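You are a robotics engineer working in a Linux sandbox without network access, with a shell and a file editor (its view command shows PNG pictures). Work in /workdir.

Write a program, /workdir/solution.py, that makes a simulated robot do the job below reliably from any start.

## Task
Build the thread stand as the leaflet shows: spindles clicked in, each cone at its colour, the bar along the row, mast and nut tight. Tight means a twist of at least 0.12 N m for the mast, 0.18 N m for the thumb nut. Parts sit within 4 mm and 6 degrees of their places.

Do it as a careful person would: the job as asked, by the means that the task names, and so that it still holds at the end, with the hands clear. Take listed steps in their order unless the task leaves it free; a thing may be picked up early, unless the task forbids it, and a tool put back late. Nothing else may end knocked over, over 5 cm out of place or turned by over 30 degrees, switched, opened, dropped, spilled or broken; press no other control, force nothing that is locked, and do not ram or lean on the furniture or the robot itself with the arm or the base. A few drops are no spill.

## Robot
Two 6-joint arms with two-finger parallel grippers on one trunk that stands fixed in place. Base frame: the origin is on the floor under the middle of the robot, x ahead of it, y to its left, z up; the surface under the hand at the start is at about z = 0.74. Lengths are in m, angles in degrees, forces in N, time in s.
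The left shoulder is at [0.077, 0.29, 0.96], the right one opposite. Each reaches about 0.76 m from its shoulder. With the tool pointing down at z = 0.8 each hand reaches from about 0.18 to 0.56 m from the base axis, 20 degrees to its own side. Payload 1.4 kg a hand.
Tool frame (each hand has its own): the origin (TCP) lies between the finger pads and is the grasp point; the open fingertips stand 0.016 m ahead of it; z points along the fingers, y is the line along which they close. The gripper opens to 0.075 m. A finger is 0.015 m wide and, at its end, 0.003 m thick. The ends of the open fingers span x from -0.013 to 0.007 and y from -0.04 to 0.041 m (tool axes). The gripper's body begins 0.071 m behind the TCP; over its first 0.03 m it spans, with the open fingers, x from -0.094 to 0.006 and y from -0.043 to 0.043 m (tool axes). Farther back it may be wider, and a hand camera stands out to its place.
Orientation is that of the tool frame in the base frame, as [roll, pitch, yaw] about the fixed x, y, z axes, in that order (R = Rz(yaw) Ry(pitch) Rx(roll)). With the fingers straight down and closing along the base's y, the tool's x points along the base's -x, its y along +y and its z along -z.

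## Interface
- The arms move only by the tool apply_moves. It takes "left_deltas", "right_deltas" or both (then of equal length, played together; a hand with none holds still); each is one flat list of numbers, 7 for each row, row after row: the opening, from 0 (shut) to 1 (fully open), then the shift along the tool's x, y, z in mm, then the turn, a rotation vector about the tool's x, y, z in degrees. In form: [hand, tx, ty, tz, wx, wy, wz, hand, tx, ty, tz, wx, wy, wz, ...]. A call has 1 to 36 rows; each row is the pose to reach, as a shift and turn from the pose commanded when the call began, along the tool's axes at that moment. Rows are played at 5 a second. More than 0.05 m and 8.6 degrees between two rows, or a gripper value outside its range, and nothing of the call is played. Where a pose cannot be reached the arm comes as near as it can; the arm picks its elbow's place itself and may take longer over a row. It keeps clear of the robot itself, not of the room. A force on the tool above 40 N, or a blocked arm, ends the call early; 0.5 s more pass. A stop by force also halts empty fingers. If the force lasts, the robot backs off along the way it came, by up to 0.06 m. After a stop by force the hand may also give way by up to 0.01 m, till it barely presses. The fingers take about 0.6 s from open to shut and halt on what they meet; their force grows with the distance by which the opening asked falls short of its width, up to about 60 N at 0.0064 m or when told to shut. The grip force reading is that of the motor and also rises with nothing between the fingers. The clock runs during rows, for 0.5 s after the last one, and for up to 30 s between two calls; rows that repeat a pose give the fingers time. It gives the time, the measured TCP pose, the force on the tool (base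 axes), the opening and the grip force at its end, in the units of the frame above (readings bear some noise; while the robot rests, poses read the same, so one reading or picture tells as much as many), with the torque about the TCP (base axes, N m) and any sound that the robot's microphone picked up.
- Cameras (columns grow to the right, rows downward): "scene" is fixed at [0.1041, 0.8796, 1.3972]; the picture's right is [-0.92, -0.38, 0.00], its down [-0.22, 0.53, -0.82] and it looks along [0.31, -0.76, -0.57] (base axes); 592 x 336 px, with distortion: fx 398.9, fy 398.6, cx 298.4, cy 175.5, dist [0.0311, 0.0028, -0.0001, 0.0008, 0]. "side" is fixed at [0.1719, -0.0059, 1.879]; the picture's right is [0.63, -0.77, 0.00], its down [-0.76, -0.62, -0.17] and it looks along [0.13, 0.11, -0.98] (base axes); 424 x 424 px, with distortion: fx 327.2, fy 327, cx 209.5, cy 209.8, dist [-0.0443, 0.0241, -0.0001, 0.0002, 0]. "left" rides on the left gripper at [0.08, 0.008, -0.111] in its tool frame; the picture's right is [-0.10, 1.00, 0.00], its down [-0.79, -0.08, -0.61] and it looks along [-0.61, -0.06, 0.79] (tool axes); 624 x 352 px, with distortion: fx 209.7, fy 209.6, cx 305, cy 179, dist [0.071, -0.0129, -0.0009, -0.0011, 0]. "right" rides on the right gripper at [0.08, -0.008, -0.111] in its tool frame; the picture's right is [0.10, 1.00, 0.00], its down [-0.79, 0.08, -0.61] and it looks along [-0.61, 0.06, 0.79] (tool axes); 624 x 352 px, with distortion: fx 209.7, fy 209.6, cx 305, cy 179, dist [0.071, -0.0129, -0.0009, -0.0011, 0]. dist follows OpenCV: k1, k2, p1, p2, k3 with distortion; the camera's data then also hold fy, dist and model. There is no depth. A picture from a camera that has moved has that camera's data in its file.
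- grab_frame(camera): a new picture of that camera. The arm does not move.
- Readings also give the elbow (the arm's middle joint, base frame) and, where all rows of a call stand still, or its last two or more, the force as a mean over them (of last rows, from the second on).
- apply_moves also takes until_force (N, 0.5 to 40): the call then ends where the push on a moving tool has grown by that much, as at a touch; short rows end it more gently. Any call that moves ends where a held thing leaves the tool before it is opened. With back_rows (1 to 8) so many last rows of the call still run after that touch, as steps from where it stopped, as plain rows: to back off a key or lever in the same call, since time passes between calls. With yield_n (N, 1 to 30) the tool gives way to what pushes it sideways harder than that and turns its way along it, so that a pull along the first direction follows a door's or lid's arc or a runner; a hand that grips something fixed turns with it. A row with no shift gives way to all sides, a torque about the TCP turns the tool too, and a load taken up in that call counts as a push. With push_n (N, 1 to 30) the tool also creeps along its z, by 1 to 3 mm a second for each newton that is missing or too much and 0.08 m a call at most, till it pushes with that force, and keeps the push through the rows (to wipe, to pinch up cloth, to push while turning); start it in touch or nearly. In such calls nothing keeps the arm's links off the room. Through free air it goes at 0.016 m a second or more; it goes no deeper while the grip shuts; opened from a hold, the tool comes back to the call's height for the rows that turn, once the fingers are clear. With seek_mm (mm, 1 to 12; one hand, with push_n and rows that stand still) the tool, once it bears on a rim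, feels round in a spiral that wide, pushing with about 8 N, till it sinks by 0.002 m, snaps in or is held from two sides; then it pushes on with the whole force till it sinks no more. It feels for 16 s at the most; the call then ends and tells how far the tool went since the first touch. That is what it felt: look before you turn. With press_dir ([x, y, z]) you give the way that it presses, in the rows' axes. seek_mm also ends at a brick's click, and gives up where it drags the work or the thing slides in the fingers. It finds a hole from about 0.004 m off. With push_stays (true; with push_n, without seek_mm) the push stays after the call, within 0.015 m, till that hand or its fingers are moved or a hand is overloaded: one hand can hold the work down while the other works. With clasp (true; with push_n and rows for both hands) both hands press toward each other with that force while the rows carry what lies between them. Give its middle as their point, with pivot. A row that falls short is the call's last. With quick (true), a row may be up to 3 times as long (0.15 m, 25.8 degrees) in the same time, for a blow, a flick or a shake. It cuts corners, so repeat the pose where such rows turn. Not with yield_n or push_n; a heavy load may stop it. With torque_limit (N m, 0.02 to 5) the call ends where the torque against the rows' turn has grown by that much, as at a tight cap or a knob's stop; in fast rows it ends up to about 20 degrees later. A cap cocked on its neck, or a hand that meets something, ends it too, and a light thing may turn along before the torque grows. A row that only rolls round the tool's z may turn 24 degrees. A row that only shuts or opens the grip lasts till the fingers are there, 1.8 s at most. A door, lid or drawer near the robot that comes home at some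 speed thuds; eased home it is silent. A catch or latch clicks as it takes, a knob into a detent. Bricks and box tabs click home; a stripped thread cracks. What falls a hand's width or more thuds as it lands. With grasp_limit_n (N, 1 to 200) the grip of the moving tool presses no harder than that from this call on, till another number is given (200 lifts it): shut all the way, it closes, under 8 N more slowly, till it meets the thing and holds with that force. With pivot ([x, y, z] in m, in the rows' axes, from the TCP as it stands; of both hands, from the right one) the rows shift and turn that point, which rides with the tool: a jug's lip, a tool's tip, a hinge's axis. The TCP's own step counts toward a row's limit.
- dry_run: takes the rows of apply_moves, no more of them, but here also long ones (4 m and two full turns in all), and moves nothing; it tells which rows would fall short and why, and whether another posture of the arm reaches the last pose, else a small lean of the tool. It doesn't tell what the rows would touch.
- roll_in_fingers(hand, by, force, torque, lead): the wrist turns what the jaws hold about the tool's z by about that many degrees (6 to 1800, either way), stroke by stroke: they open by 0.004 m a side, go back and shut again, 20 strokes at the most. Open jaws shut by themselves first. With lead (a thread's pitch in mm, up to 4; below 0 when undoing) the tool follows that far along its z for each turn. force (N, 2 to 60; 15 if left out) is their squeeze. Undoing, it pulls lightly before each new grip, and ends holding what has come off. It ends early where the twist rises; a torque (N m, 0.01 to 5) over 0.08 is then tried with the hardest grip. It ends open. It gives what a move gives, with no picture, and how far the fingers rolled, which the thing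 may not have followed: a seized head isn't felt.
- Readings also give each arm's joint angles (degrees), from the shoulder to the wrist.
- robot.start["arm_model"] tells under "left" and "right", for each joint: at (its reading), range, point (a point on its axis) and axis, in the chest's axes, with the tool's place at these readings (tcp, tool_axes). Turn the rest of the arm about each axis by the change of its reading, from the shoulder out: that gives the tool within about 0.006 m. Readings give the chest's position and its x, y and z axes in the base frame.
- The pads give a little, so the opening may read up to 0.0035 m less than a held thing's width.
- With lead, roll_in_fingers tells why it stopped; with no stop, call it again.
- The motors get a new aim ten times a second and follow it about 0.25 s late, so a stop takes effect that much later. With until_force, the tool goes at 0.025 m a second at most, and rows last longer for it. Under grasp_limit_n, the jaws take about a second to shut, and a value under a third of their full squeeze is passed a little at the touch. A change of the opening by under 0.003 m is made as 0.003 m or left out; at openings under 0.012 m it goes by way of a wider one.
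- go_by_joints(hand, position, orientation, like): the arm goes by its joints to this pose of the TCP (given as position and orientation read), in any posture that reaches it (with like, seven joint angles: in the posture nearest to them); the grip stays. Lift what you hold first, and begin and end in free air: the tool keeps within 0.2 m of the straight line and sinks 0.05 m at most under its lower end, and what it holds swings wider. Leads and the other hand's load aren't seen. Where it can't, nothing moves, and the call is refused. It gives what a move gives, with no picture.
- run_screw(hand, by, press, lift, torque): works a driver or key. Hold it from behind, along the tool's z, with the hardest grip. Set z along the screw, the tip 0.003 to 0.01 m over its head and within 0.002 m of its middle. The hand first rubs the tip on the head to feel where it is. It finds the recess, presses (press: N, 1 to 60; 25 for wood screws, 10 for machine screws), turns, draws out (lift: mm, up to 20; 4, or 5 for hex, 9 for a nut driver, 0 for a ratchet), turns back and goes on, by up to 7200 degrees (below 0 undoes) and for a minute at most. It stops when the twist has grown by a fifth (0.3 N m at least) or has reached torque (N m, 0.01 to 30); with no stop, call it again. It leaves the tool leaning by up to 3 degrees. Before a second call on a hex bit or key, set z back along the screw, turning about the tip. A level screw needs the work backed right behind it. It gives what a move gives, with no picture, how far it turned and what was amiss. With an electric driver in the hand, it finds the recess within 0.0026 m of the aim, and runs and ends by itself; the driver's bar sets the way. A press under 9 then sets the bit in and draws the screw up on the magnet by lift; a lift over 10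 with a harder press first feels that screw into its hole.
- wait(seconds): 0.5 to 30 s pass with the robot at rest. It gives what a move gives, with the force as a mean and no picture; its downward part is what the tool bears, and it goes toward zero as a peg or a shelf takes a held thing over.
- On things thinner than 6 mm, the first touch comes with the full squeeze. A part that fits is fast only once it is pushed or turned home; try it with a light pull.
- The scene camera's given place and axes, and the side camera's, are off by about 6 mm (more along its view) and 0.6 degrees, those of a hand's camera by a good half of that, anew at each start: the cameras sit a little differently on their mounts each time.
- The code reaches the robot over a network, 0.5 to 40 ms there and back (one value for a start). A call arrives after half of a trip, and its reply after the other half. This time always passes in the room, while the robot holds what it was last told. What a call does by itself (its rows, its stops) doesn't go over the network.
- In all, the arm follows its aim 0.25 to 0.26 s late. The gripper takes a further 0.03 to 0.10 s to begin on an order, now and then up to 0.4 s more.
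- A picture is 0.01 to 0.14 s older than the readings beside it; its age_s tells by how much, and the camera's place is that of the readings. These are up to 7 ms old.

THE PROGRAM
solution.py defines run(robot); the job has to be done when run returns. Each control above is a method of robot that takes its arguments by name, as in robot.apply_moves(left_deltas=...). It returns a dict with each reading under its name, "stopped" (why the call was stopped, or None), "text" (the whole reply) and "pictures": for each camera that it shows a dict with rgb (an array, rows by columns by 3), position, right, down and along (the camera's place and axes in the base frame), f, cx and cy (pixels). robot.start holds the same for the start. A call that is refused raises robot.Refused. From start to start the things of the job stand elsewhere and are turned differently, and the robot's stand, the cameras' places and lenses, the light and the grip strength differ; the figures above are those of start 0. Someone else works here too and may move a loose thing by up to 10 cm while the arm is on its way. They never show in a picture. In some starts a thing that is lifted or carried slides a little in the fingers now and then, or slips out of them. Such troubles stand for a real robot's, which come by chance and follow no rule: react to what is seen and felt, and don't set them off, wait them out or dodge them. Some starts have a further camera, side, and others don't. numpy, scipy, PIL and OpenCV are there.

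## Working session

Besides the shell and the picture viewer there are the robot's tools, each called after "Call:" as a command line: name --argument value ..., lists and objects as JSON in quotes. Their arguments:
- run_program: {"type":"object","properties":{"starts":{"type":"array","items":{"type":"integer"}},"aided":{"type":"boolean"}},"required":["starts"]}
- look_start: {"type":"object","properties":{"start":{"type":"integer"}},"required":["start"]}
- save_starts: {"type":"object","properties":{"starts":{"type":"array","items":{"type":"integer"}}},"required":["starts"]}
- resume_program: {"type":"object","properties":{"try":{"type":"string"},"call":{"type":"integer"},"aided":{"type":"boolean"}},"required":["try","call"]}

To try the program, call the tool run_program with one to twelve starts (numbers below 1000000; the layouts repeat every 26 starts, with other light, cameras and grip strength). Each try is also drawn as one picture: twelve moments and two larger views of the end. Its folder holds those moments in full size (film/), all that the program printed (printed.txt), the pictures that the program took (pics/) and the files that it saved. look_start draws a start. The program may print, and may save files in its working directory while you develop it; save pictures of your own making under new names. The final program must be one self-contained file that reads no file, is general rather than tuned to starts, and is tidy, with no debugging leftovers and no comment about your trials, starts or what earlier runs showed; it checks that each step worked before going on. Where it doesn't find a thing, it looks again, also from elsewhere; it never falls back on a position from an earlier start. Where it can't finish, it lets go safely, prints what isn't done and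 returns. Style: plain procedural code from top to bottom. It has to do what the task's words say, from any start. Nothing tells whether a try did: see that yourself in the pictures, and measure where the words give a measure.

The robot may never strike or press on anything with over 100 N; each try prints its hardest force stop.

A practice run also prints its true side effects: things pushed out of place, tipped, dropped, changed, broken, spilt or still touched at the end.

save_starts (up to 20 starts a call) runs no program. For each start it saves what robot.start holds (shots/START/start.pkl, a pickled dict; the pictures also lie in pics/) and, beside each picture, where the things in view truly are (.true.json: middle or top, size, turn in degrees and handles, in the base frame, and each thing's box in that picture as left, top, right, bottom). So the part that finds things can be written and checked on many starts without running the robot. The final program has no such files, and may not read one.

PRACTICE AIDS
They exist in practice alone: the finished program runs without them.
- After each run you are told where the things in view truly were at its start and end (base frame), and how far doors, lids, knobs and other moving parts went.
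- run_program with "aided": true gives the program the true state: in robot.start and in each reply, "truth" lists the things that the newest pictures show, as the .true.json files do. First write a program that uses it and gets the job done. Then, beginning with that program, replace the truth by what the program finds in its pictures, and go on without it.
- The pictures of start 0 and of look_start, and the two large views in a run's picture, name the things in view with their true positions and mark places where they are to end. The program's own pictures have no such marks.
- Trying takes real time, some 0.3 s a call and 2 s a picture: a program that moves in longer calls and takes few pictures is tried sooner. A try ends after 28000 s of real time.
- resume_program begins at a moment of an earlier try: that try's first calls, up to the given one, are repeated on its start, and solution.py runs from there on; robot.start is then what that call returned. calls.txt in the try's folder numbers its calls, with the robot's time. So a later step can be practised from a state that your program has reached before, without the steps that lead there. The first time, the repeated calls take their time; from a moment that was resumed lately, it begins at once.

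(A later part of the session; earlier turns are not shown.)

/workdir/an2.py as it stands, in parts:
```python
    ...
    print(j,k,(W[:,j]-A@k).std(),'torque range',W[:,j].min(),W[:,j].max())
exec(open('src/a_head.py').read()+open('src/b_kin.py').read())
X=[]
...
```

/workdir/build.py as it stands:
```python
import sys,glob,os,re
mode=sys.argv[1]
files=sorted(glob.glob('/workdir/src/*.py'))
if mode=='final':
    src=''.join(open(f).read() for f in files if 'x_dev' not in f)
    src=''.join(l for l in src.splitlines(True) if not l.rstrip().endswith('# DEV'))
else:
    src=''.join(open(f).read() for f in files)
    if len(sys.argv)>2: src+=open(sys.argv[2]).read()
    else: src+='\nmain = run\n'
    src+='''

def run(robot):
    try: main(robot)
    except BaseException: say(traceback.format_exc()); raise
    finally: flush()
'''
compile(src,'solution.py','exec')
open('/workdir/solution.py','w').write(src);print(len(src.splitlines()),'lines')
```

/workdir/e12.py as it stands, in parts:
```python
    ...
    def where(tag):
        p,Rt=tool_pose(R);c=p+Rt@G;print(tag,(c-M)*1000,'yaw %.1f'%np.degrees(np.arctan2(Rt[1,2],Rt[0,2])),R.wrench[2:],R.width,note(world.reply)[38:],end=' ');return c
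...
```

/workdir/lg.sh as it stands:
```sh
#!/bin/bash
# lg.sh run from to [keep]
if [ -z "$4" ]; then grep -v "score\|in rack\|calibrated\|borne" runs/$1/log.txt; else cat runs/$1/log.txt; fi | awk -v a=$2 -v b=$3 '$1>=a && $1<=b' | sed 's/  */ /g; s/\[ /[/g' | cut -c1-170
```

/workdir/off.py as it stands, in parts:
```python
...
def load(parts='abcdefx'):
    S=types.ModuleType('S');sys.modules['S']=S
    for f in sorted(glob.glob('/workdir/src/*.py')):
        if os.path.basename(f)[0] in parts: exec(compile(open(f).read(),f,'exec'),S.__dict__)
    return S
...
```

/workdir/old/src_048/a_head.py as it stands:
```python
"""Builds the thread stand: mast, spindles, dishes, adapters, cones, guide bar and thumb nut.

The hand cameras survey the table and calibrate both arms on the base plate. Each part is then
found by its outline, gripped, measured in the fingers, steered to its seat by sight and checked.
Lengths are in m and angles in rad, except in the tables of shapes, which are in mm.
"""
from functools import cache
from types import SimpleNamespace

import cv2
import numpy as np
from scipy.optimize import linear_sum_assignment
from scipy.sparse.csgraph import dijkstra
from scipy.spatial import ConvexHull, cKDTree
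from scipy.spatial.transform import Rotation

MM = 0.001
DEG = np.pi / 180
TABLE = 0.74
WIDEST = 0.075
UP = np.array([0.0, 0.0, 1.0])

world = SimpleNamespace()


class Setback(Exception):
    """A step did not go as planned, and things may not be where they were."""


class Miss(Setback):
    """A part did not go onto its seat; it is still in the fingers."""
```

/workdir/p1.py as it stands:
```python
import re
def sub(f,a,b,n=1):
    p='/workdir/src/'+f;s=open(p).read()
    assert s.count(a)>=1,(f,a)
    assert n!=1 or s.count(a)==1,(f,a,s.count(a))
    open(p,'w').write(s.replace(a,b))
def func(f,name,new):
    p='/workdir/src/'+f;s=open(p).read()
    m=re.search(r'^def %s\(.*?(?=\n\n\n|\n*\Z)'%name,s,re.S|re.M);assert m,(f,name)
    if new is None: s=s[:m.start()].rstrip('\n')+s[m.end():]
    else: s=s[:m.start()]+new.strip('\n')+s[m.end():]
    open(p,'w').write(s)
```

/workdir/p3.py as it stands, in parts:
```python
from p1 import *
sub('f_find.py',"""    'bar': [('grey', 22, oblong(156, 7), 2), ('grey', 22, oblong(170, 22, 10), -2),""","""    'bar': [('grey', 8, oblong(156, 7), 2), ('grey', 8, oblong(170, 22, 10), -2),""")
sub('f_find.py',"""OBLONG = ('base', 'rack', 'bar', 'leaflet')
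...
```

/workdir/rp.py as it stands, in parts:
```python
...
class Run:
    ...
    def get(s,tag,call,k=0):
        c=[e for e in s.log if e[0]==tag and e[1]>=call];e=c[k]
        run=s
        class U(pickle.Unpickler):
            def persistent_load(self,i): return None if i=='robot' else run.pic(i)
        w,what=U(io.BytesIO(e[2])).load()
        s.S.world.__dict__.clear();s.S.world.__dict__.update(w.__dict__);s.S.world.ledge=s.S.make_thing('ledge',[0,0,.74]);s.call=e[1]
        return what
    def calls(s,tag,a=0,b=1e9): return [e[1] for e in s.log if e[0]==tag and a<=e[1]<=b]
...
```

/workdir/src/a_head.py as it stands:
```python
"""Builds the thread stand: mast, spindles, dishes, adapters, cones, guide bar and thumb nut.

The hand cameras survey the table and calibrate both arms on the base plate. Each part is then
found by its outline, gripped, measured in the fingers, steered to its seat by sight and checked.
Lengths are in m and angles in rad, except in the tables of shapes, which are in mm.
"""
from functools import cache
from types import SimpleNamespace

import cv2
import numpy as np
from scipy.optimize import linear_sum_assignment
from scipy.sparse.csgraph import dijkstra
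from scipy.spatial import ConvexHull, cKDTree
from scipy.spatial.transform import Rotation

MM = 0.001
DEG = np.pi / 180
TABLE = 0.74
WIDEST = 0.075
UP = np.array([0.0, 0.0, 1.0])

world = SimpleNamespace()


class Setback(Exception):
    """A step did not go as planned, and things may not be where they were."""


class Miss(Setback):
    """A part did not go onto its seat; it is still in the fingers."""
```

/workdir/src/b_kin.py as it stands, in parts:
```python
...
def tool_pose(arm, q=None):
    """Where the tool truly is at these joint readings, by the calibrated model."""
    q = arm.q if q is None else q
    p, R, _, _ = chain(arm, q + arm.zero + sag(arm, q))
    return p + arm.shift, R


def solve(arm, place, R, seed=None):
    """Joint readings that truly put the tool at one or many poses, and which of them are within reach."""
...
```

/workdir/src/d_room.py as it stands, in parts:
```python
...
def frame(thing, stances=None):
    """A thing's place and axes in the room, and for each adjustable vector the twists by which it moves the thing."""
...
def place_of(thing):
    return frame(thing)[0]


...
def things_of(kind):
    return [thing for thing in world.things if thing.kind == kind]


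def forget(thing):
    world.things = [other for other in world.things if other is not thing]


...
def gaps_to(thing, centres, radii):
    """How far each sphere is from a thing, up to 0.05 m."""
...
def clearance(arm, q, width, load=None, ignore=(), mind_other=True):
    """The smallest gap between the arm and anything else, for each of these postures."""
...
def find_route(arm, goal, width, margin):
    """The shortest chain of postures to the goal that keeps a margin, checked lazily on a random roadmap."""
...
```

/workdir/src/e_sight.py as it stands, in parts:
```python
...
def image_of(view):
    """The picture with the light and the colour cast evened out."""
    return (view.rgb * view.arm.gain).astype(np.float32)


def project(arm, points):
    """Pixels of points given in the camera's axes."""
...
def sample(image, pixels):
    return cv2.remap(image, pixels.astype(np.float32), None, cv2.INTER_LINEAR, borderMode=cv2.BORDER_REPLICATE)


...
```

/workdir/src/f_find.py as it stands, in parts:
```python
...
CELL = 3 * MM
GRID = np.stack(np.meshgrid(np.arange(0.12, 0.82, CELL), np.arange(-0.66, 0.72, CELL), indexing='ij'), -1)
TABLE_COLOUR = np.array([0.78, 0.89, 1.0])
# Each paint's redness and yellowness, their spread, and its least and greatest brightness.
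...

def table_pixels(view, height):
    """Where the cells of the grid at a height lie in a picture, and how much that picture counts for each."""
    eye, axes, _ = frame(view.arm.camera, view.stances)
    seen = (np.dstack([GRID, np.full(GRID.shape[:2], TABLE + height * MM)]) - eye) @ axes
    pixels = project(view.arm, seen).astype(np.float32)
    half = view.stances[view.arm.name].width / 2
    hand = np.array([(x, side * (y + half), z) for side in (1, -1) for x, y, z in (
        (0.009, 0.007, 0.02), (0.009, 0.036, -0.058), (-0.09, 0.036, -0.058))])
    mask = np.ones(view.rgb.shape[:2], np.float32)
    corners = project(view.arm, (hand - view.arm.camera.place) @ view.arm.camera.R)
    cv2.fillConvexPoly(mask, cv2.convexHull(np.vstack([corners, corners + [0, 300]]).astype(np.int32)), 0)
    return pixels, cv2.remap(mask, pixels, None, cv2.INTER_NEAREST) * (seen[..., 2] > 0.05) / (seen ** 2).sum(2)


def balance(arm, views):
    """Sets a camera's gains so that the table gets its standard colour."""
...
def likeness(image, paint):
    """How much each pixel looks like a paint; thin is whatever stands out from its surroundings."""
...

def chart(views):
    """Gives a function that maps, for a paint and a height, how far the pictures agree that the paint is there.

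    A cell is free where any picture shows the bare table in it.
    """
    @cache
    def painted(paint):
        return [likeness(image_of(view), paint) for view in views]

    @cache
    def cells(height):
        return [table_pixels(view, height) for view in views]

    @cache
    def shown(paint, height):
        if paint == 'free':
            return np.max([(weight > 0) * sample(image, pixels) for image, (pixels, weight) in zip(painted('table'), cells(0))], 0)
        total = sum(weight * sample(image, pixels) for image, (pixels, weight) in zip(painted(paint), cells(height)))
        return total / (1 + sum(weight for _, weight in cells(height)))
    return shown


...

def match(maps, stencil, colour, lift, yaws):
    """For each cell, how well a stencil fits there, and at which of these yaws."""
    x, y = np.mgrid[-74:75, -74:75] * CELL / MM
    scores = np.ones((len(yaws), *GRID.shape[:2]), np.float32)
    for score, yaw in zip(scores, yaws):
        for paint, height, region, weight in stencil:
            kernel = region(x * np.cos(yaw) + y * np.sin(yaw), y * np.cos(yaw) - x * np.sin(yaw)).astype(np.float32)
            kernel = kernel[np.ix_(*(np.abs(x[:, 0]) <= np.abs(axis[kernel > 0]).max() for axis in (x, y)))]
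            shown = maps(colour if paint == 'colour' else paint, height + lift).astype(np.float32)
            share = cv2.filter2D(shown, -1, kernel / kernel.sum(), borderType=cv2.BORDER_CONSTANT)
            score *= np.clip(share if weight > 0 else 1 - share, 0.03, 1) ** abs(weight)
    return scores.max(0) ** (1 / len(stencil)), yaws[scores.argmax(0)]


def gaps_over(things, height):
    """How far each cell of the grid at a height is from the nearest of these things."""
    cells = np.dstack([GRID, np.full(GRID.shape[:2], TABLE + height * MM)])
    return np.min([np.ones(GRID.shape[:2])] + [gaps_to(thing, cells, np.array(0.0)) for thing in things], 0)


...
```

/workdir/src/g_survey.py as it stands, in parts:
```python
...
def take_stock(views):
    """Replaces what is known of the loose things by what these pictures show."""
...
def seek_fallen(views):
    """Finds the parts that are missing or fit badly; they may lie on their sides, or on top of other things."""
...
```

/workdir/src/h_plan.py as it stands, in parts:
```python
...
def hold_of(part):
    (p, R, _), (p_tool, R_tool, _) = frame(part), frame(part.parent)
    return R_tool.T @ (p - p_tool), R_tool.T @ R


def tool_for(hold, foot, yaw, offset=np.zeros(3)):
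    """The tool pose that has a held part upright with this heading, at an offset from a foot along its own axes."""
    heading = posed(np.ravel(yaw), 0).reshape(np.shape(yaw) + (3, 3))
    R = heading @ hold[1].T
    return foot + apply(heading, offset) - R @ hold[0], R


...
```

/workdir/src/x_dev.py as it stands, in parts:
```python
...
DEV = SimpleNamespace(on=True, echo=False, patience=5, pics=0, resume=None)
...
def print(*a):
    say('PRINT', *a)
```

```bash
cd /workdir; for s in 44 46 48 51 29 34 41; do echo == $s; ls -la runs/048_start$s | head -12; tail -3 runs/048_start$s/log.txt 2>/dev/null | cut -c1-200; done
```

```text
== 44
total 236
drwxr-xr-x   4 agent agent   4096 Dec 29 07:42 .
drwxr-xr-x 105 agent agent   4096 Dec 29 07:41 ..
drwxr-xr-x   2 agent agent   4096 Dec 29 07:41 .link
-rw-r--r--   1 agent agent  92834 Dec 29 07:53 log.pkl
-rw-r--r--   1 agent agent  20102 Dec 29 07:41 moves.pkl
drwxr-xr-x   2 agent agent   4096 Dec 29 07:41 pics
-rw-r--r--   1 agent agent      0 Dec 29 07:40 printed.txt
-rw-r--r--   1 agent agent 109892 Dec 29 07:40 solution.py
== 46
total 216
drwxr-xr-x   4 agent agent   4096 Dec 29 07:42 .
drwxr-xr-x 105 agent agent   4096 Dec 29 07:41 ..
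drwxr-xr-x   2 agent agent   4096 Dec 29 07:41 .link
-rw-r--r--   1 agent agent  72631 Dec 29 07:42 log.pkl
-rw-r--r--   1 agent agent  19228 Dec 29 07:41 moves.pkl
drwxr-xr-x   2 agent agent   4096 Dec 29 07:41 pics
-rw-r--r--   1 agent agent      0 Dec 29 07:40 printed.txt
-rw-r--r--   1 agent agent 109892 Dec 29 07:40 solution.py
== 48
total 220
drwxr-xr-x   4 agent agent   4096 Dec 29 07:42 .
drwxr-xr-x 105 agent agent   4096 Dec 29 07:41 ..
drwxr-xr-x   2 agent agent   4096 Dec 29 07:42 .link
-rw-r--r--   1 agent agent  73873 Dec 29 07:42 log.pkl
-rw-r--r--   1 agent agent  19228 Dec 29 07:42 moves.pkl
drwxr-xr-x   2 agent agent   4096 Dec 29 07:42 pics
-rw-r--r--   1 agent agent      0 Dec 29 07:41 printed.txt
-rw-r--r--   1 agent agent 109892 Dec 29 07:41 solution.py
== 51
total 220
drwxr-xr-x   4 agent agent   4096 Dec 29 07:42 .
drwxr-xr-x 105 agent agent   4096 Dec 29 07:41 ..
drwxr-xr-x   2 agent agent   4096 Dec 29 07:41 .link
-rw-r--r--   1 agent agent  75885 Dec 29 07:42 log.pkl
-rw-r--r--   1 agent agent  19228 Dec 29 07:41 moves.pkl
drwxr-xr-x   2 agent agent   4096 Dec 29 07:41 pics
-rw-r--r--   1 agent agent      0 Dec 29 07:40 printed.txt
-rw-r--r--   1 agent agent 109892 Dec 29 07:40 solution.py
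== 29
total 216
drwxr-xr-x   4 agent agent   4096 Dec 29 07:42 .
drwxr-xr-x 105 agent agent   4096 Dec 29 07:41 ..
drwxr-xr-x   2 agent agent   4096 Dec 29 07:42 .link
-rw-r--r--   1 agent agent  72767 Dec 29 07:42 log.pkl
-rw-r--r--   1 agent agent  19228 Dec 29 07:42 moves.pkl
drwxr-xr-x   2 agent agent   4096 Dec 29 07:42 pics
-rw-r--r--   1 agent agent      0 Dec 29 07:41 printed.txt
-rw-r--r--   1 agent agent 109892 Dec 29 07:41 solution.py
== 34
total 216
drwxr-xr-x   4 agent agent   4096 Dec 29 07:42 .
drwxr-xr-x 105 agent agent   4096 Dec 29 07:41 ..
drwxr-xr-x   2 agent agent   4096 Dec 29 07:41 .link
-rw-r--r--   1 agent agent  70566 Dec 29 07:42 log.pkl
-rw-r--r--   1 agent agent  19228 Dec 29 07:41 moves.pkl
drwxr-xr-x   2 agent agent   4096 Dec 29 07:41 pics
-rw-r--r--   1 agent agent      0 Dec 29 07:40 printed.txt
-rw-r--r--   1 agent agent 109892 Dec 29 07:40 solution.py
== 41
total 216
drwxr-xr-x   4 agent agent   4096 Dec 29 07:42 .
drwxr-xr-x 105 agent agent   4096 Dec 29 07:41 ..
drwxr-xr-x   2 agent agent   4096 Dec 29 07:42 .link
-rw-r--r--   1 agent agent  72283 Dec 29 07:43 log.pkl
-rw-r--r--   1 agent agent  19228 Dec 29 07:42 moves.pkl
drwxr-xr-x   2 agent agent   4096 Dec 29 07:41 pics
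-rw-r--r--   1 agent agent      0 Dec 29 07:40 printed.txt
-rw-r--r--   1 agent agent 109892 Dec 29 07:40 solution.py
```

View /workdir/runs/048_start45/film.png

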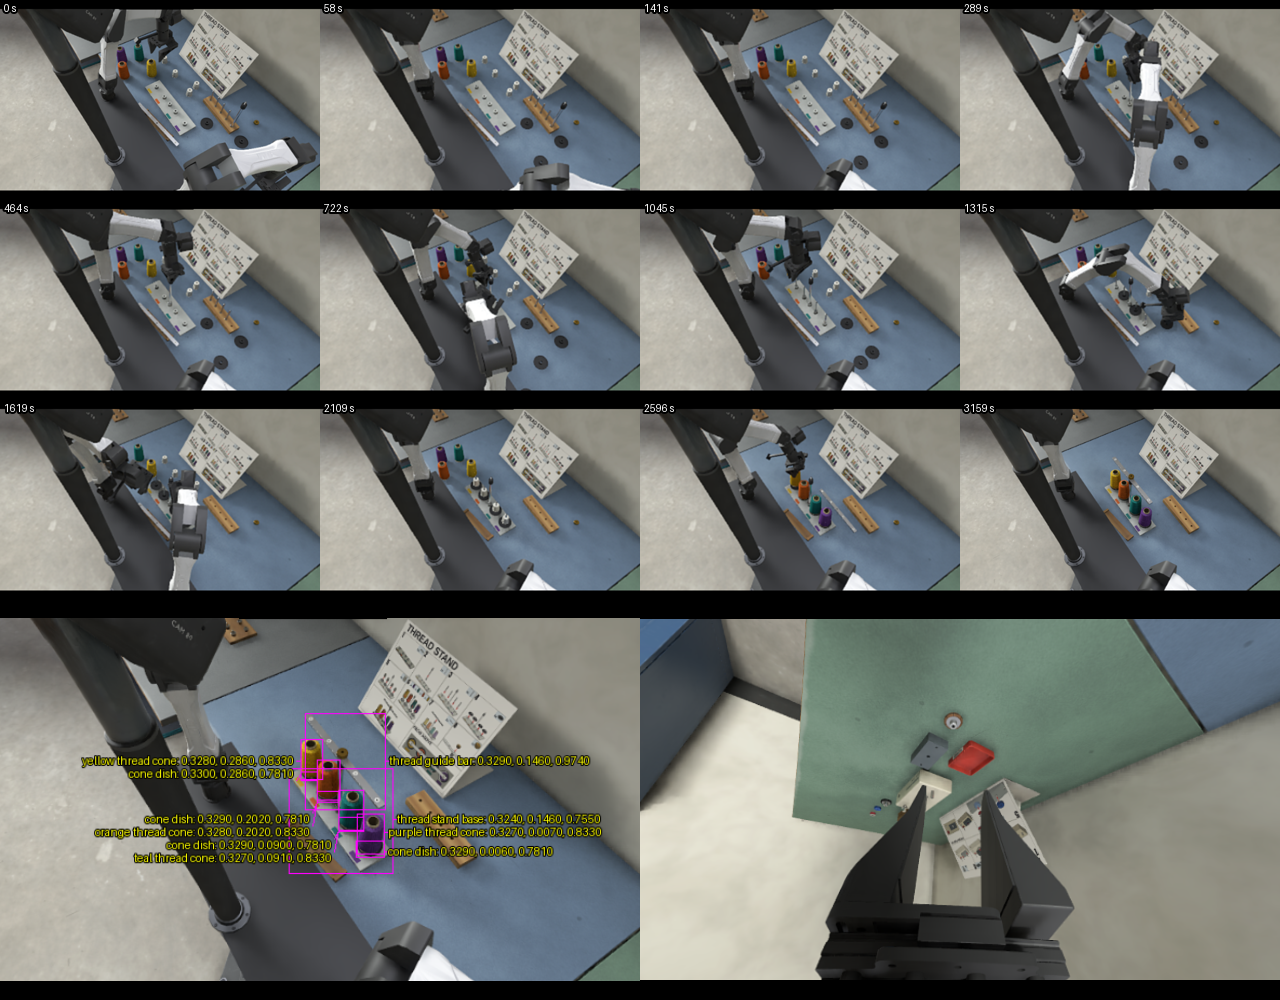

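```bash
cd /workdir; free -m; cat /sys/fs/cgroup/memory.max /sys/fs/cgroup/memory.events 2>/dev/null; dmesg 2>/dev/null | tail -15; export OMP_NUM_THREADS=1 OPENBLAS_NUM_THREADS=1; cat > w9.py <<'EOF'
from rp import *
import resource,time
def m(t):print(t,resource.getrusage(resource.RUSAGE_SELF).ru_maxrss//1024,'MB','%.1f s'%time.process_time())
S=load('abcdefghijx');S.DEV.on=False;m('loaded')
R=Run('048_start45',S);S.say=lambda *a:None;m('run')
cs=R.calls('stock');print(cs)
views,=R.get('stock',cs[1]);m('views %d'%len(views));S.take_stock(views);m('stock')
print([(x.kind[:3],round(float(x.borne),2),(x.place*1000).round()) for x in S.world.things if hasattr(x,'borne') and x.parent is None][:5])
S.look_closely=lambda *a:[]
S.forget(S.things_of('spindle')[0]);S.forget(S.things_of('adapter')[0]);S.seek_fallen(views);m('seek')
EOF
python3 w9.py
```

```text
               total        used        free      shared  buff/cache   available
Mem:            3984         365        3606          13         247        3619
Swap:              0           0           0
loaded 97 MB 0.4 s
run 102 MB 0.4 s
[36, 59, 451, 855, 915]
views 22 118 MB 0.6 s
stock 662 MB 13.8 s
[('rac', 0.86, array([527., -39., 740.])), ('bar', 0.8, array([211.,  83., 754.])), ('con', 0.85, array([361., 396., 740.])), ('con', 0.76, array([213., 466., 740.])), ('con', 0.7, array([357., 548., 740.]))]
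seek 802 MB 55.6 s
```

```bash
cd /workdir; export OMP_NUM_THREADS=1 OPENBLAS_NUM_THREADS=1; cat > e_tmp.py <<'EOF'
from p1 import *
sub('a_head.py',"from functools import cache\n","from functools import lru_cache\n")
sub('f_find.py',"np.arange(-0.66, 0.72, CELL), indexing='ij'), -1)\n","np.arange(-0.66, 0.716, CELL), indexing='ij'), -1)\n")
func('f_find.py','table_pixels','''def table_pixels(view, height):
    """Where the cells of the grid at a height lie in a picture, and how much that picture counts for each."""
    eye, axes, _ = frame(view.arm.camera, view.stances)
    coarse = GRID[1::3, 1::3]
    seen = (np.dstack([coarse, np.full(coarse.shape[:2], TABLE + height * MM)]) - eye) @ axes
    pixels, weight = (cv2.resize(values.astype(np.float32), None, fx=3, fy=3)
                      for values in (project(view.arm, seen), (seen[..., 2] > 0.05) / (seen ** 2).sum(2)))
    half = view.stances[view.arm.name].width / 2
    hand = np.array([(x, side * (y + half), z) for side in (1, -1) for x, y, z in (
        (0.009, 0.007, 0.02), (0.009, 0.036, -0.058), (-0.09, 0.036, -0.058))])
    mask = np.ones(view.rgb.shape[:2], np.float32)
    corners = project(view.arm, (hand - view.arm.camera.place) @ view.arm.camera.R)
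    cv2.fillConvexPoly(mask, cv2.convexHull(np.vstack([corners, corners + [0, 300]]).astype(np.int32)), 0)
    return pixels, cv2.remap(mask, pixels, None, cv2.INTER_NEAREST) * weight
''')
func('f_find.py','chart','''def chart(views):
    """Gives a function that maps, for a paint and a height, how far the pictures agree that the paint is there.

    A cell is free where any picture shows the bare table in it.
    """
    @lru_cache(1)
    def painted(paint):
        return [likeness(image_of(view), paint) for view in views]

    @lru_cache(None)
    def shown(paint, height):
        free, total, weights = 0, 0, 1
        for view, image in zip(views, painted('table' if paint == 'free' else paint)):
            pixels, weight = table_pixels(view, 0 if paint == 'free' else height)
            share = sample(image, pixels)
            free, total, weights = np.maximum(free, (weight > 0) * share), total + weight * share, weights + weight
        return free if paint == 'free' else total / weights
    return shown
''')
EOF
python3 e_tmp.py; python3 build.py dev; python3 w9.py
```

```text
2269 lines
loaded 97 MB 0.4 s
run 102 MB 0.4 s
[36, 59, 451, 855, 915]
views 22 118 MB 0.6 s
stock 257 MB 14.6 s
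[('rac', 0.86, array([527., -39., 740.])), ('bar', 0.8, array([211.,  83., 754.])), ('con', 0.85, array([361., 396., 740.])), ('con', 0.76, array([213., 466., 740.])), ('con', 0.7, array([357., 548., 740.]))]
seek 257 MB 53.5 s
```

```bash
cd /workdir; export OMP_NUM_THREADS=1 OPENBLAS_NUM_THREADS=1; cat > e_tmp.py <<'EOF'
from p1 import *
func('f_find.py','match','''def match(maps, stencil, colour, lift, yaws):
    """For each cell, how well a stencil fits there, and at which of these yaws."""
    x, y = np.mgrid[-74:75, -74:75] * CELL / MM
    scores, headings = np.zeros((2, *GRID.shape[:2]), np.float32)
    for yaw in yaws:
        score = 1
        for paint, height, region, weight in stencil:
            kernel = region(x * np.cos(yaw) + y * np.sin(yaw), y * np.cos(yaw) - x * np.sin(yaw)).astype(np.float32)
            kernel = kernel[np.ix_(*(np.abs(x[:, 0]) <= np.abs(axis[kernel > 0]).max() for axis in (x, y)))]
            shown = maps(colour if paint == 'colour' else paint, height + lift)
            share = cv2.filter2D(shown, -1, kernel / kernel.sum(), borderType=cv2.BORDER_CONSTANT)
            score = score * np.clip(share if weight > 0 else 1 - share, 0.03, 1) ** abs(weight)
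        scores, headings = np.maximum(scores, score), np.where(score > scores, yaw, headings)
    return scores ** (1 / len(stencil)), headings
''')
sub('f_find.py',"scores, headings = np.zeros(","scores, best_yaws = np.zeros(")
sub('f_find.py',"scores, headings = np.maximum(scores, score), np.where(score > scores, yaw, headings)","scores, best_yaws = np.maximum(scores, score), np.where(score > scores, yaw, best_yaws)")
sub('f_find.py',"(1 / len(stencil)), headings","(1 / len(stencil)), best_yaws")
sub('f_find.py',"    return np.min([np.ones(GRID.shape[:2])] + [gaps_to(thing, cells, np.array(0.0)) for thing in things], 0)",
"    return reduce(np.minimum, (gaps_to(thing, cells, np.array(0.0)) for thing in things), np.ones(GRID.shape[:2]))")
sub('a_head.py',"import lru_cache\n","import lru_cache, reduce\n")
EOF
python3 e_tmp.py; python3 build.py dev; python3 -m cProfile -s tottime w9.py | head -32 | cut -c1-150
```

```text
2271 lines
loaded 100 MB 0.6 s
run 105 MB 0.6 s
[36, 59, 451, 855, 915]
views 22 121 MB 0.8 s
stock 252 MB 17.7 s
[('rac', 0.86, array([527., -39., 740.])), ('bar', 0.8, array([211.,  83., 754.])), ('con', 0.85, array([361., 396., 740.])), ('con', 0.76, array([213
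seek 252 MB 71.1 s
         62709764 function calls (56701017 primitive calls) in 70.376 seconds

   Ordered by: internal time

   ncalls  tottime  percall  cumtime  percall filename:lineno(function)
     1211    6.146    0.005    6.146    0.005 {filter2D}
     5664    5.635    0.001    7.621    0.001 e_sight.py:126(hidden)
    60700    4.952    0.000    7.611    0.000 b_kin.py:34(chain)
   341128    4.174    0.000   14.533    0.000 numeric.py:1556(cross)
  2073496    3.712    0.000    5.873    0.000 numeric.py:1420(normalize_axis_tuple)
   935224    3.206    0.000    3.206    0.000 {method 'reduce' of 'numpy.ufunc' objects}
  1036748    2.576    0.000    9.590    0.000 numeric.py:1482(moveaxis)
289300/135936    2.490    0.000   34.048    0.000 d_room.py:85(frame)
     1647    2.359    0.001    2.861    0.002 e_sight.py:58(image_of)
1073548/153364    1.592    0.000    2.942    0.000 shape_base.py:559(_block_check_depths_match)
    30350    1.304    0.000   11.984    0.000 b_kin.py:53(sag)
    41162    1.161    0.000    5.042    0.000 e_sight.py:77(edge_piece)
      295    1.083    0.004    1.718    0.006 d_room.py:158(gaps_to)
   153520    1.013    0.000    1.013    0.000 b_kin.py:18(turn)
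  6750824    1.006    0.000    1.039    0.000 {built-in method builtins.isinstance}
   175431    0.969    0.000    1.145    0.000 shape_base.py:380(stack)
   560837    0.962    0.000    1.297    0.000 _twodim_base_impl.py:176(eye)
    74958    0.960    0.000    1.307    0.000 _index_tricks_impl.py:344(__getitem__)
   753134    0.958    0.000    0.958    0.000 {method 'astype' of 'numpy.ndarray' objects}
8760462/8759146    0.930    0.000    0.930    0.000 {built-in method builtins.len}
```

```bash
cd /workdir; for s in 50 38 42 45 47; do echo == $s; grep "stroke\|TIGHTEN" runs/048_start$s/log.txt | sed 's/  */ /g; s/\[ /[/g' | awk '{ if ($3=="TIGHTEN") printf "\n%s: ", $0; else if ($3=="stroke") {gsub(/\]/,"",$9); printf "%s ", $9}}'; echo; done; ./lg.sh 048_start50 870 1110 | grep -v "way \[\|steered\|dip \[\|pose\|lowered" | cut -c1-150
```

```text
== 50

 107 287.4 TIGHTEN mast right pitch 30 from 103 to -17: 0.03 0.08 0.04 0.04 0.04 0. 0.07 0.07 0.03 0.06 0.01 0.44 
1343 3056.8 TIGHTEN nut right pitch 35 from 103 to -7: 0.02 0.03 0.04 0. 0.04 0.01 0.07 0.02 0.04 0.03 0.07 0.01 0.03 0. 0.04 0.01 0.02 -0.01 0.04 0.11 0.25 0.5 
== 38

 94 280.3 TIGHTEN mast right pitch 30 from 103 to -17: 0.06 0.04 0.07 0.04 0.02 0.05 0.03 0.03 0.03 0.04 0.12 0.27 0.52 
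 949 2354.9 TIGHTEN nut right pitch 35 from 102 to -8: 0. 0.03 0.04 0.05 0.03 0.05 0.05 0.04 0.03 0.04 0.05 0. 0.05 0.02 0.04 0.08 0. 0.03 0.18 0.36 
== 42

 107 303.6 TIGHTEN mast left pitch 30 from 18 to -102: 0.06 0.01 -0.02 0.05 0.03 0.06 0.04 0.04 0. 0.06 0.07 0.47 
1026 2475.6 TIGHTEN nut left pitch 35 from 8 to -102: 0.06 0.06 0.03 0.05 0.07 0.05 0.07 0.04 0.02 0.02 0.02 0.03 0.02 0.02 0.02 0.06 0.02 0. 0.13 0.35 0.3 
== 45

 132 338.9 TIGHTEN mast left pitch 25 from 40 to -100: -0.02 0.02 0.05 0.03 0.04 0.05 0.03 0.03 0.02 0.59 
1113 2783.6 TIGHTEN nut left pitch 30 from 20 to -90: 0.01 -0.02 0.04 0.01 0.04 0.03 0.05 0.04 0.07 0.05 0.03 -0.02 0.01 0.01 0.03 0.05 0.01 0. 0.07 0.31 0.25 
== 47

 119 315.8 TIGHTEN mast left pitch 30 from 37 to -83: 0. 0.01 0.07 0. 0.05 0.02 0. 0.01 0.03 0.01 0.07 0.46 
1012 2409.4 TIGHTEN nut left pitch 35 from 27 to -83: 0.01 0.03 0.06 0.04 0.03 0. -0.02 0.01 0.07 0.05 0.01 0.03 -0.01 0.02 0.01 0.03 0.06 0.05 0.03 0.28 0.24 0.28 
 877 1998.2 DIPPED adapter [-0.3 0. ] [-0.05 -0.06 14.46] [1. -0.1 0. ]
 886 2024.9 plan cone [277.54 288.42 740. ] -0.056 cost 1.5
 886 2024.9 TAKE cone orange left sense 0 at 75 pitch 40 lean 0 draw 0 yaw -63
 888 2039.1 at hover [2.19 -1.63 1.64]
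 890 2042.6 at 30 [-1.64 -0.41 0.64]
 892 2046.3 at 0 [0.2 0.17 0.29] [1.24 0.13 -1.32]
 929 2145.0 plan cone [274.87 287.36 740. ] -0.056 cost 1.5
 929 2145.0 TAKE cone orange left sense 0 at 75 pitch 40 lean 0 draw 0 yaw -63
 931 2165.9 at hover [-0.13 -1.57 1.29]
 933 2169.5 at 30 [0.23 0.03 1.52]
 937 2176.9 at 0 [-0.31 0.31 -0.31] [1.69 0.67 -1.5 ]
 940 2183.8 held 0.0534 [-0.38 0.17 0.03] [0.1 -0.16 -0. ]
 940 2183.8 ASSEMBLE cone -0.056 yaw -78 cost 0.3
 942 2197.0 watcher [-267.69 -154.55 82.82] merit 4.4 117
 960 2223.2 DIPPED cone [-0.3 0. ] [3.39 -2.51 12.1 ] [0. -0.1 -0.8]
 967 2246.0 plan cone [466.84 406.09 740. ] 0.056 cost 4.0
 967 2246.0 TAKE cone teal left sense 0 at 75 pitch 60 lean 0 draw 0 yaw 25
 969 2257.1 at hover [4.53 -0.6 4.73]
 971 2260.7 at 30 [0.75 0.26 2.54]
 974 2266.2 at 0 [-0.61 -0.39 0.38] [-1.03 0.27 -2.14]
 977 2273.1 held 0.0527 [0.02 0.09 0.2 ] [0.15 -0.05 0.01]
 977 2273.1 ASSEMBLE cone 0.056 yaw 21 cost 1.9
 981 2302.5 watcher [154.55 -267.69 82.82] merit 4.5 29
 998 2324.5 DIPPED cone [-0.3 0. ] [0.82 -1.43 14.82] [0.3 -1.6 -0.3]
1006 2348.6 plan cone [518.86 248.94 740. ] -0.14 cost 0.2
1006 2348.6 TAKE cone yellow left sense 0 at 75 pitch 30 lean 0 draw 0 yaw -6
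1008 2360.8 at hover [0.97 -1.86 1.64]
1010 2364.1 at 30 [0.19 0.55 2.63]
1015 2373.5 at 0 [-0.86 0.86 0.04] [0.3 0.59 -2.87]
1018 2380.3 held 0.0522 [-0.21 -0.09 0.12] [0.13 -0.48 0. ]
1018 2380.3 ASSEMBLE cone -0.14 yaw -46 cost 0.1
1021 2395.9 watcher [-154.55 -267.69 82.82] merit 4.5 90
1033 2411.6 DIPPED cone [-0.3 0. ] [4.18 -0.18 12.92] [0.6 0. -0.8]
1041 2437.4 plan cone [276.29 413.55 740. ] 0.14 cost 0.7
1041 2437.4 TAKE cone purple left sense 0 at 75 pitch 30 lean 0 draw 0 yaw 68
1043 2445.9 at hover [2.32 0.6 4.9 ]
1045 2449.5 at 30 [1.11 -1.38 0.85]
1047 2453.1 at 0 [0.37 0.5 -0.35] [1.04 2. -1.29]
1050 2459.9 held 0.0517 [-0.59 0. 0.26] [0.6 -0.31 0.01]
1050 2459.9 ASSEMBLE cone 0.14 yaw -66 cost 0.4
1053 2477.6 watcher [-154.55 -267.69 82.82] merit 3.9 45
1068 2501.3 stuck [0.27 2.81 -10.24] [0.3 -1.1 -1.1]
1072 2505.5 DIPPED cone [-0.3 0. ] [1.98 -3.55 11.79] [-0.4 0.5 -0.5]
1077 2523.4 PRINT setback: the way is beyond the reach of the left arm
```

```bash
cd /workdir; grep -l crack runs/048*/log.txt; echo 38; ./lg.sh 048_start38 735 790 | grep -v "steered\|dip \[\|pose\|lowered" | cut -c1-150; echo 42; ./lg.sh 048_start42 495 560 | grep -v "steered\|pose\|lowered" | cut -c1-150; echo 47; ./lg.sh 048_start47 440 530 | cut -c1-150
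```

```text
38
 735 1849.8 way [4.89 -5.6 -44.7 ] miss 17.53 askew [-1.69 -0.93] hold [-0.37 -0.05 -0.07] [0.11 0.45 -0. ]
 738 1855.4 way [1.37 -1.17 -4.74] miss 3.36 askew [-0.76 -0.8 ] hold [-0.51 -0.02 -0.01] [0.05 0.48 -0. ]
 742 1860.1 way [-1.86 1.26 -6.34] miss 0.23 askew [-0.41 -0.21] hold [-0.44 -0.05 0.06] [0.06 0.57 0.01]
 746 1866.4 DIPPED cone [-0.3 0. ] [2.28 -1.87 13.63] [-0.1 0. -0.8]
 753 1889.1 plan cone [478.19 349.98 740. ] 0.056 cost 4.1
 753 1889.1 TAKE cone teal left sense 0 at 75 pitch 20 lean 0 draw 0 yaw 7
 755 1898.9 at hover [1.07 -2.61 4.18]
 757 1902.5 at 30 [3.26 0.09 0.31]
 760 1907.8 at 0 [0.27 0.33 0. ] [-0.33 2.11 -2.06]
 763 1914.7 held 0.0531 [-0.48 0.05 0.48] [0.29 -0.29 -0. ]
 763 1914.7 ASSEMBLE cone 0.056 yaw -164 cost inf
 763 1914.7 PRINT setback: the cone cannot be brought to its seat in this hold
 763 1914.7 SET DOWN cone [478.19 349.98 740. ] sense 0 yaw 7
 770 1931.1 down [-1.2 0.43 -1.71] [-2.1 -0.5 3. 0.03 0.02 0.01]
 772 1936.6 plan cone [478.19 349.98 740. ] 0.056 cost 4.1
 772 1936.6 TAKE cone teal left sense 0 at 75 pitch 20 lean 0 draw 0 yaw 7
 774 1942.7 at hover [4.82 0.03 6.1 ]
 776 1946.3 at 30 [-1.32 0.32 -1.24]
 779 1951.7 at 0 [-0.75 0.5 -0.81] [-1.24 0.44 -2.13]
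 782 1958.4 held 0.0531 [-0.01 0.03 0.33] [0.29 -0.15 0. ]
 782 1958.4 ASSEMBLE cone 0.056 yaw -64 cost 3.8
 785 1977.0 watcher [-80. -298.56 82.82] merit 3.5 39
 787 1977.0 way [4.1 -0.92 -46.72] miss 11.63 askew [0.11 -0.05] hold [-0.85 0.06 0.74] [0.39 -0.58 -0. ]
 790 1982.6 way [0.49 0.21 -6.95] miss 2.00 askew [-0.18 -0.18] hold [-0.99 0.06 0.87] [0.32 -0.63 0. ]
42
 496 1197.2 plan dish [280.31 -469.33 740. ] 0.14 cost 0.2
 496 1197.2 TAKE dish None right sense 0 at 7 pitch 25 lean 0 draw 0 yaw -58
 499 1213.5 at hover [2.97 0.92 -0.1 ]
 501 1217.3 at 30 [-0.01 0.73 -1.4 ]
 506 1226.1 at 0 [-2.09 0.81 -1.62] [-2.21 -0.68 2.87]
 509 1229.9 at 0 [-0.04 0.63 1.26] [-1.81 -1.35 2.04]
 512 1236.5 held 0.0186 [0.35 -0.07 0.06] [-0.32 -0.51 -0.03]
 512 1236.5 ASSEMBLE dish 0.14 yaw 42 cost 0.1
 515 1253.5 watcher [-120.74 209.13 64.7 ] merit 5.8 92
 517 1253.5 way [-0.68 -5.69 -39.1 ] miss 6.40 askew [0.41 -0.17] hold [0.67 -0.03 -0.15] [-0.56 -0.3 -0.01]
 520 1259.7 way [-1.47 -0.85 -10.76] miss 1.46 askew [0.46 -0.17] hold [0.24 -0.01 0.17] [-0.84 0.04 -0.01]
 523 1262.2 way [-1.4 -0.77 -4.67] miss 0.15 askew [0.86 -0.77] hold [0.35 0.03 0.06] [-0.88 0.02 -0. ]
 524 1265.5 dip [0.69 -0.25 -0.72] [-1.3 0.2 -0.1]
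 525 1269.1 stuck [3.4 1.97 -7.32] [-1.8 -1.4 5. ]
 526 1270.7 dip [2.15 1.89 -7.96] [0.4 0.7 5.4]
 527 1273.2 stuck [2.88 2.83 -7.67] [-3.4 -2.4 3.5]
 528 1274.8 dip [2.43 1.5 -8.27] [-0.8 -0.2 6.3]
 531 1277.3 DIPPED dish [-0.3 0. ] [-0.17 -0.37 6.95] [-1.6 -1.1 3.5]
 532 1281.2 PRINT setback: the dish has turned in the fingers
 534 1285.9 SET DOWN dish [280.31 -469.33 740. ] sense 0 yaw -78
 541 1313.7 down [1.33 -5.46 1.47] [-0.3 1.9 6.2 0. 0.23 -0.08]
 543 1319.8 plan dish [280.31 -469.33 740. ] 0.14 cost 0.3
 543 1319.8 TAKE dish None right sense 0 at 7 pitch 25 lean 0 draw 0 yaw -58
 545 1325.8 at hover [0.27 5.54 -1.15]
 547 1329.9 at 30 [-0.09 0.24 -0.72]
 549 1333.9 at 0 [-0.62 -0.34 -0.54] [4.37 -1.24 2.63]
 552 1340.3 held 0.0182 [0.62 -0.08 -0.14] [-0.27 -0.63 -0.02]
 552 1340.3 ASSEMBLE dish 0.14 yaw 42 cost 0.1
 555 1357.9 watcher [-120.74 209.13 64.7 ] merit 5.8 97
 557 1357.9 way [-3.79 -0.97 -40.07] miss 4.49 askew [0.62 -0.15] hold [1.02 -0.01 -0.44] [-0.77 0.03 0.01]
 560 1362.9 way [-2.03 -0.78 -8.06] miss 0.42 askew [0.05 -0.21] hold [0.82 0.04 -0.33] [-0.86 -0.01 -0.01]
47
 440 1115.7 plan dish [255.86 -142.33 740. ] -0.14 cost 0.2
 440 1115.7 TAKE dish None left sense 0 at 7 pitch 25 lean 0 draw 0 yaw -76
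 442 1128.2 at hover [-0.43 -0.3 0.25]
 444 1132.3 at 30 [-0.62 -0.47 -2.26]
 448 1139.2 at 0 [1.02 -0.34 -0.53] [-1.59 -0.44 2.26]
 451 1145.8 held 0.0185 [0.48 -0.05 -0.04] [-0.23 -0.3 -0.02]
 451 1145.8 ASSEMBLE dish -0.14 yaw 8 cost 0.1
 454 1164.3 watcher [80. -298.56 82.82] merit 4.5 56
 456 1164.3 way [-3.47 0.65 -40.38] miss 4.10 askew [-0.43 -0.15] hold [0.53 -0.07 -0.07] [0.12 -0.02 -0.02]
 459 1169.2 way [-1.09 0.06 -10.06] miss 1.72 askew [0.08 -0.1 ] hold [0.13 -0.05 0.26] [0.01 -0.08 0. ]
 469 1187.6 steered 10 [0.02 0.02] gap 3.6 [0. 0.12 -0.29 0.03 -0.29 0.04]
 471 1187.6 way [0.1 0.13 -4.65] miss 1.50 askew [0.02 -0.7 ] hold [0.41 -0.05 0.02] [0.09 -0.27 0. ]
 474 1193.6 steered 3 [0.12 0.12] gap 5.1 [0. 0. -0.29 0.03 -0.27 0.04]
 476 1193.6 way [-3.17 0.09 -4.38] miss 1.88 askew [-0. -0.07] hold [0.2 -0.03 0.27] [0.07 -0.49 -0. ]
 481 1203.2 steered 5 [0.18 0.24] gap 4.1 [0. -0.06 -0.29 0.03 -0.29 -0.01]
 483 1203.2 way [0.05 -0.79 -6.37] miss 2.14 askew [-0.25 -0.67] hold [0.39 -0.04 0.03] [0.05 -0.34 0. ]
 486 1209.3 steered 3 [0.2 0.24] gap 7.1 [0. -0.1 -0.3 0.03 -0.32 -0.06]
 488 1209.3 way [-2.92 -0.54 -4.28] miss 1.76 askew [-0.2 -0.07] hold [0.17 -0.03 0.27] [0.03 -0.51 0. ]
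 491 1215.4 steered 3 [0.01 0.25] gap 3.8 [0. -0.1 -0.29 0.03 -0.19 -0.05]
 493 1215.4 way [0.02 0.05 -6.37] miss 1.92 askew [-0.05 -0.57] hold [0.37 -0.04 0.07] [0.03 -0.43 -0. ]
 500 1228.5 steered 7 [0.06 0.17] gap 7.3 [0. -0.04 -0.2 0.03 -0.19 -0.15]
 500 1228.5 PRINT setback: the dish cannot be lined up
 501 1230.9 ASSEMBLE dish -0.14 yaw 9 cost 0.1
 507 1252.7 watcher [80. -298.56 82.82] merit 4.5 57
 509 1252.7 way [-3.62 0.58 -39.12] miss 3.88 askew [-0.03 -0.07] hold [0.45 -0.06 -0. ] [0.22 -0.24 -0.01]
 512 1258.0 way [0.31 -0.87 -12.61] miss 3.97 askew [-0.04 0.28] hold [0.12 -0.02 0.28] [0.07 -0.38 -0. ]
 519 1271.2 steered 7 [0.2 0.12] gap 4.7 [0. -0.06 -0.19 -0.01 -0.12 -0.08]
 521 1271.2 way [-1.54 0.47 -3.65] miss 0.62 askew [0.3 -0.16] hold [0.35 -0.04 0.09] [0.07 -0.48 -0. ]
 522 1274.5 dip [0.85 -0.36 0.56] [-0.8 0. 0.1]
 525 1278.2 DIPPED dish [-1.6 0. ] [-0.01 0.22 14.44] [2.2 -0.1 1.1]
 529 1292.4 lowered to 78.7 [0.18 0.05 0.64] [0.9 -0.3 0.2]
 530 1295.6 lowered to 57.9 [0.27 0.08 0.97] [0.1 -0.3 -0.7]
```

```bash
cd /workdir; ./lg.sh 048_start45 645 720 | grep -v "steered\|pose" | cut -c1-150; ./lg.sh 048_start45 800 945 | grep -v "steered\|pose\|way \[" | cut -c1-150
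```

```text
 647 1584.8 way [0.42 -0.77 -8.11] miss 1.69 askew [0.8 -0.69] hold [2.14 0.11 -1.35] [-0.03 3.06 0.01]
 653 1592.9 way [-2.89 -1.78 -8.55] miss 1.72 askew [0.07 -0.05] hold [2.86 -0.68 -1.62] [-0.01 2.35 -0.09]
 667 1615.2 way [-0.28 -1.25 -8.72] miss 0.96 askew [0.6 -0.53] hold [2.35 -0.05 -1.45] [-0.03 2.88 -0. ]
 668 1618.7 dip [-0.88 -0.57 -1.04] [0.1 0.4 -1.2]
 669 1622.4 stuck [-0.11 0.18 -13.88] [0.4 0.3 -1.6]
 670 1623.9 dip [0.24 -1.26 -15.61] [1.1 2.8 2.5]
 673 1625.7 DIPPED adapter [-0.3 0. ] [0.82 0.39 14.23] [0.6 0.2 -0.1]
 676 1638.0 lowered to 81.6 [-1.41 1.63 6.08] [0.2 0.1 1.3]
 677 1641.4 PRINT setback: the adapter has not taken hold
 678 1643.8 ASSEMBLE adapter 0.056 yaw 66 cost 0.1
 680 1654.0 watcher [-272.92 73.13 150.23] merit 3.8 63
 682 1654.0 way [-0.88 -2.02 -39.3 ] miss 3.86 askew [-2.05 0.66] hold [0.92 -0.06 -0.21] [0.03 1.01 -0. ]
 685 1659.4 way [-1.13 -0.78 -7.54] miss 0.56 askew [-0.41 0.14] hold [1.45 -0.06 -0.37] [0.02 0.61 -0. ]
 686 1663.0 dip [0.18 -0.06 -0.29] [-0.2 0.3 -0.1]
 687 1666.8 stuck [1.8 2.9 -2.86] [-3.7 -4.2 5.8]
 688 1668.4 dip [0.92 0.7 -5.14] [1.7 2. 1.7]
 691 1671.5 DIPPED adapter [-1.6 0. ] [-0.11 -0.34 15.16] [0.9 0.8 -0.1]
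 694 1683.3 lowered to 80.8 [-0.23 1.2 1.22] [-0.9 0.3 0.1]
 695 1686.3 lowered to 63.6 [0.11 1.07 1.28] [0.4 0. -0.8]
 696 1689.3 lowered to 46.5 [-0.37 1.33 1.41] [0. -0.5 -0.7]
 699 1696.0 plan adapter [526.96 175.42 740. ] -0.056 cost 0.9
 699 1696.0 TAKE adapter None left sense 0 at 14 pitch 40 lean 0 draw 0 yaw -25
 704 1719.7 at hover [1.95 -5.25 4.45]
 706 1723.8 at 30 [-0.6 -0.08 -0.31]
 708 1727.3 at 0 [-0.25 0.42 0.99] [-1.06 2.27 -4.68]
 711 1733.9 held 0.0309 [1.11 -0.1 -0.58] [0.07 1.06 -0.01]
 711 1733.9 ASSEMBLE adapter -0.056 yaw -71 cost 0.5
 714 1750.5 watcher [-170.75 -170.75 64.7 ] merit 5.2 132
 716 1750.5 way [2.55 1.29 -40.29] miss 13.25 askew [1.02 -0.1 ] hold [1.81 -0.11 -0.53] [-0.25 0.08 -0.01]
 719 1755.7 way [-3.14 0.18 -9.15] miss 0.37 askew [-0.06 0.25] hold [1.8 -0.12 -0.5 ] [-0.08 -0.02 -0.01]
 720 1759.2 dip [-0.6 0.51 -1.04] [0.3 -0.6 -0.7]
 804 1948.7 dip [-0.42 -0.13 -2.83] [0.3 0.1 -1.1]
 807 1952.1 DIPPED adapter [-0.3 0. ] [-0.56 0.24 15.2 ] [0.8 -0.9 -0.4]
 811 1966.1 lowered to 81.2 [0.81 -1.14 0.1 ] [1.6 -0.2 -0.5]
 812 1968.9 lowered to 63.9 [1.63 -0.25 0.91] [-0.3 0. -0.1]
 813 1971.9 lowered to 46.5 [1.47 -0.88 1.68] [-0.5 -0.2 0.2]
 816 1978.7 TAKE bar None right sense 0 at 2 pitch 35 lean -13 draw -7 yaw 99
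 821 2003.2 at hover [1.19 -1.37 -2.09]
 823 2006.9 at 30 [1.78 -0.1 -1.64]
 826 2012.3 at 0 [-0.79 0.57 -0.68] [-1.29 -1.81 1.32]
 829 2018.7 held 0.0185 [0.33 0.27 1.3 ] [-0.06 0.06 -0.26]
 829 2018.7 SET DOWN bar [440. 50. 740.] sense 0 yaw 90
 829 2018.7 PRINT setback: the right arm finds no free way
 855 2109.7 SET DOWN bar [440. 50. 740.] sense 0 yaw 90
 857 2124.6 POSE JUMPS 2 [0.33 0.27 1.3 ] [-0.06 0.06 -0.26] [1.11 0.05 -1.8 ] [-0.09 -0.11 -0.19] [6.53 10.62 3.42 -4.57 -4.95 -3.92 -1. -3.07 0.04]
 862 2138.3 down [-0.67 -0.7 -3.84] [-2.4 -1.5 -0.1 -0.09 0. -0.04]
 864 2144.2 plan cone [356.73 547.84 740. ] 0.056 cost 1.2
 864 2144.2 TAKE cone teal left sense 0 at 75 pitch 5 lean 0 draw 0 yaw 40
 868 2165.2 at hover [2.39 -2.78 2.46]
 870 2168.7 at 30 [1.79 -1.01 1.75]
 875 2177.7 at 0 [-1.83 -0.55 -2.42] [-0.34 2.55 -2.49]
 878 2181.7 at 0 [-0.9 0.03 -0.93] [0.06 2.43 -2.58]
 881 2188.5 held 0.0534 [-0.51 0.05 0.91] [0.61 -0.53 0. ]
 881 2188.5 ASSEMBLE cone 0.056 yaw -48 cost 0.6
 915 2276.4 plan cone [455.78 460.16 740. ] 0.056 cost 1.9
 915 2276.4 TAKE cone teal left sense 0 at 75 pitch 5 lean 0 draw 0 yaw 2
 917 2293.7 at hover [1.68 -3.31 3.29]
 919 2297.2 at 30 [-0.03 0.17 0.86]
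 922 2302.8 at 0 [-0.05 0.07 -0.89] [-0.01 1.99 -4.04]
 925 2309.6 held 0.0519 [-0.26 0.23 0.46] [0.04 -0.37 -0.01]
 925 2309.6 ASSEMBLE cone 0.056 yaw -48 cost 1.2
 928 2326.9 watcher [-80. -298.56 82.82] merit 4.1 68
 934 2335.8 dip [-2.2 0.15 -4.34] [0.2 -0.4 -0.6]
 937 2338.5 DIPPED cone [-0.3 0. ] [2.1 -0.13 13.73] [0.1 -0.2 -2.2]
 941 2353.0 lowered to 55.9 [-0.32 -0.01 -1.96] [0.7 -0.9 -1.1]
 942 2356.0 lowered to 34.0 [-0.82 -0.52 0.41] [1.1 -0.7 0.9]
 945 2362.8 plan cone [211.76 466.06 740. ] -0.056 cost 1.4
 945 2362.8 TAKE cone orange left sense 0 at 75 pitch 5 lean 0 draw 0 yaw 48
```

```bash
cd /workdir; export OMP_NUM_THREADS=1 OPENBLAS_NUM_THREADS=1; cat > w10.py <<'EOF'
from rp import *
import time
S=load('abcdefghijx');S.DEV.on=False
R=Run('048_start45',S);S.say=lambda *a:None
print(R.calls('fit',820,860))
sightings,free,reaches=R.get('fit',829,-0)
w=S.world;arm=w.arms[1];part=arm.load;print(part.kind,S.place_of(part),arm.q/S.DEG,S.tool_pose(w.arms[0])[0])
goal,ok=S.solve(arm,*S.tool_for(S.hold_of(part),np.array([.44,.05,.74+.08]),90*S.DEG))
print(goal/S.DEG,S.clearance(arm,np.array([arm.q,goal]),arm.width,part))
print(S.clearance(arm,np.linspace(arm.q,goal,12),arm.width,part)*1000)
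for m in (0.028,0.02,0.013,0.008,0.008,0.008,0.008):
    t=time.time();r=S.find_route(arm,goal,arm.width,m);print(m,r and len(r),'%.1f'%(time.time()-t))
EOF
python3 w10.py
```

```text
[821, 823, 826, 829, 829, 855, 855]
bar [0.23 0.08 0.83] [ 54.72  29.82 101.22  31.52  57.11 -32.3 ] [0.2  0.58 1.09]
[ 35.63  46.06  74.74  37.73  61.15 -47.  ] [0.02 0.05]
[ 23.14  16.84   8.9    6.08 -10.18 -11.57 -12.17   7.47  26.32  35.06  50.    50.  ]
0.028 None 2.8
0.02 None 2.9
0.013 None 3.0
0.008 None 3.0
0.008 None 2.9
0.008 2 2.6
0.008 None 2.8
```

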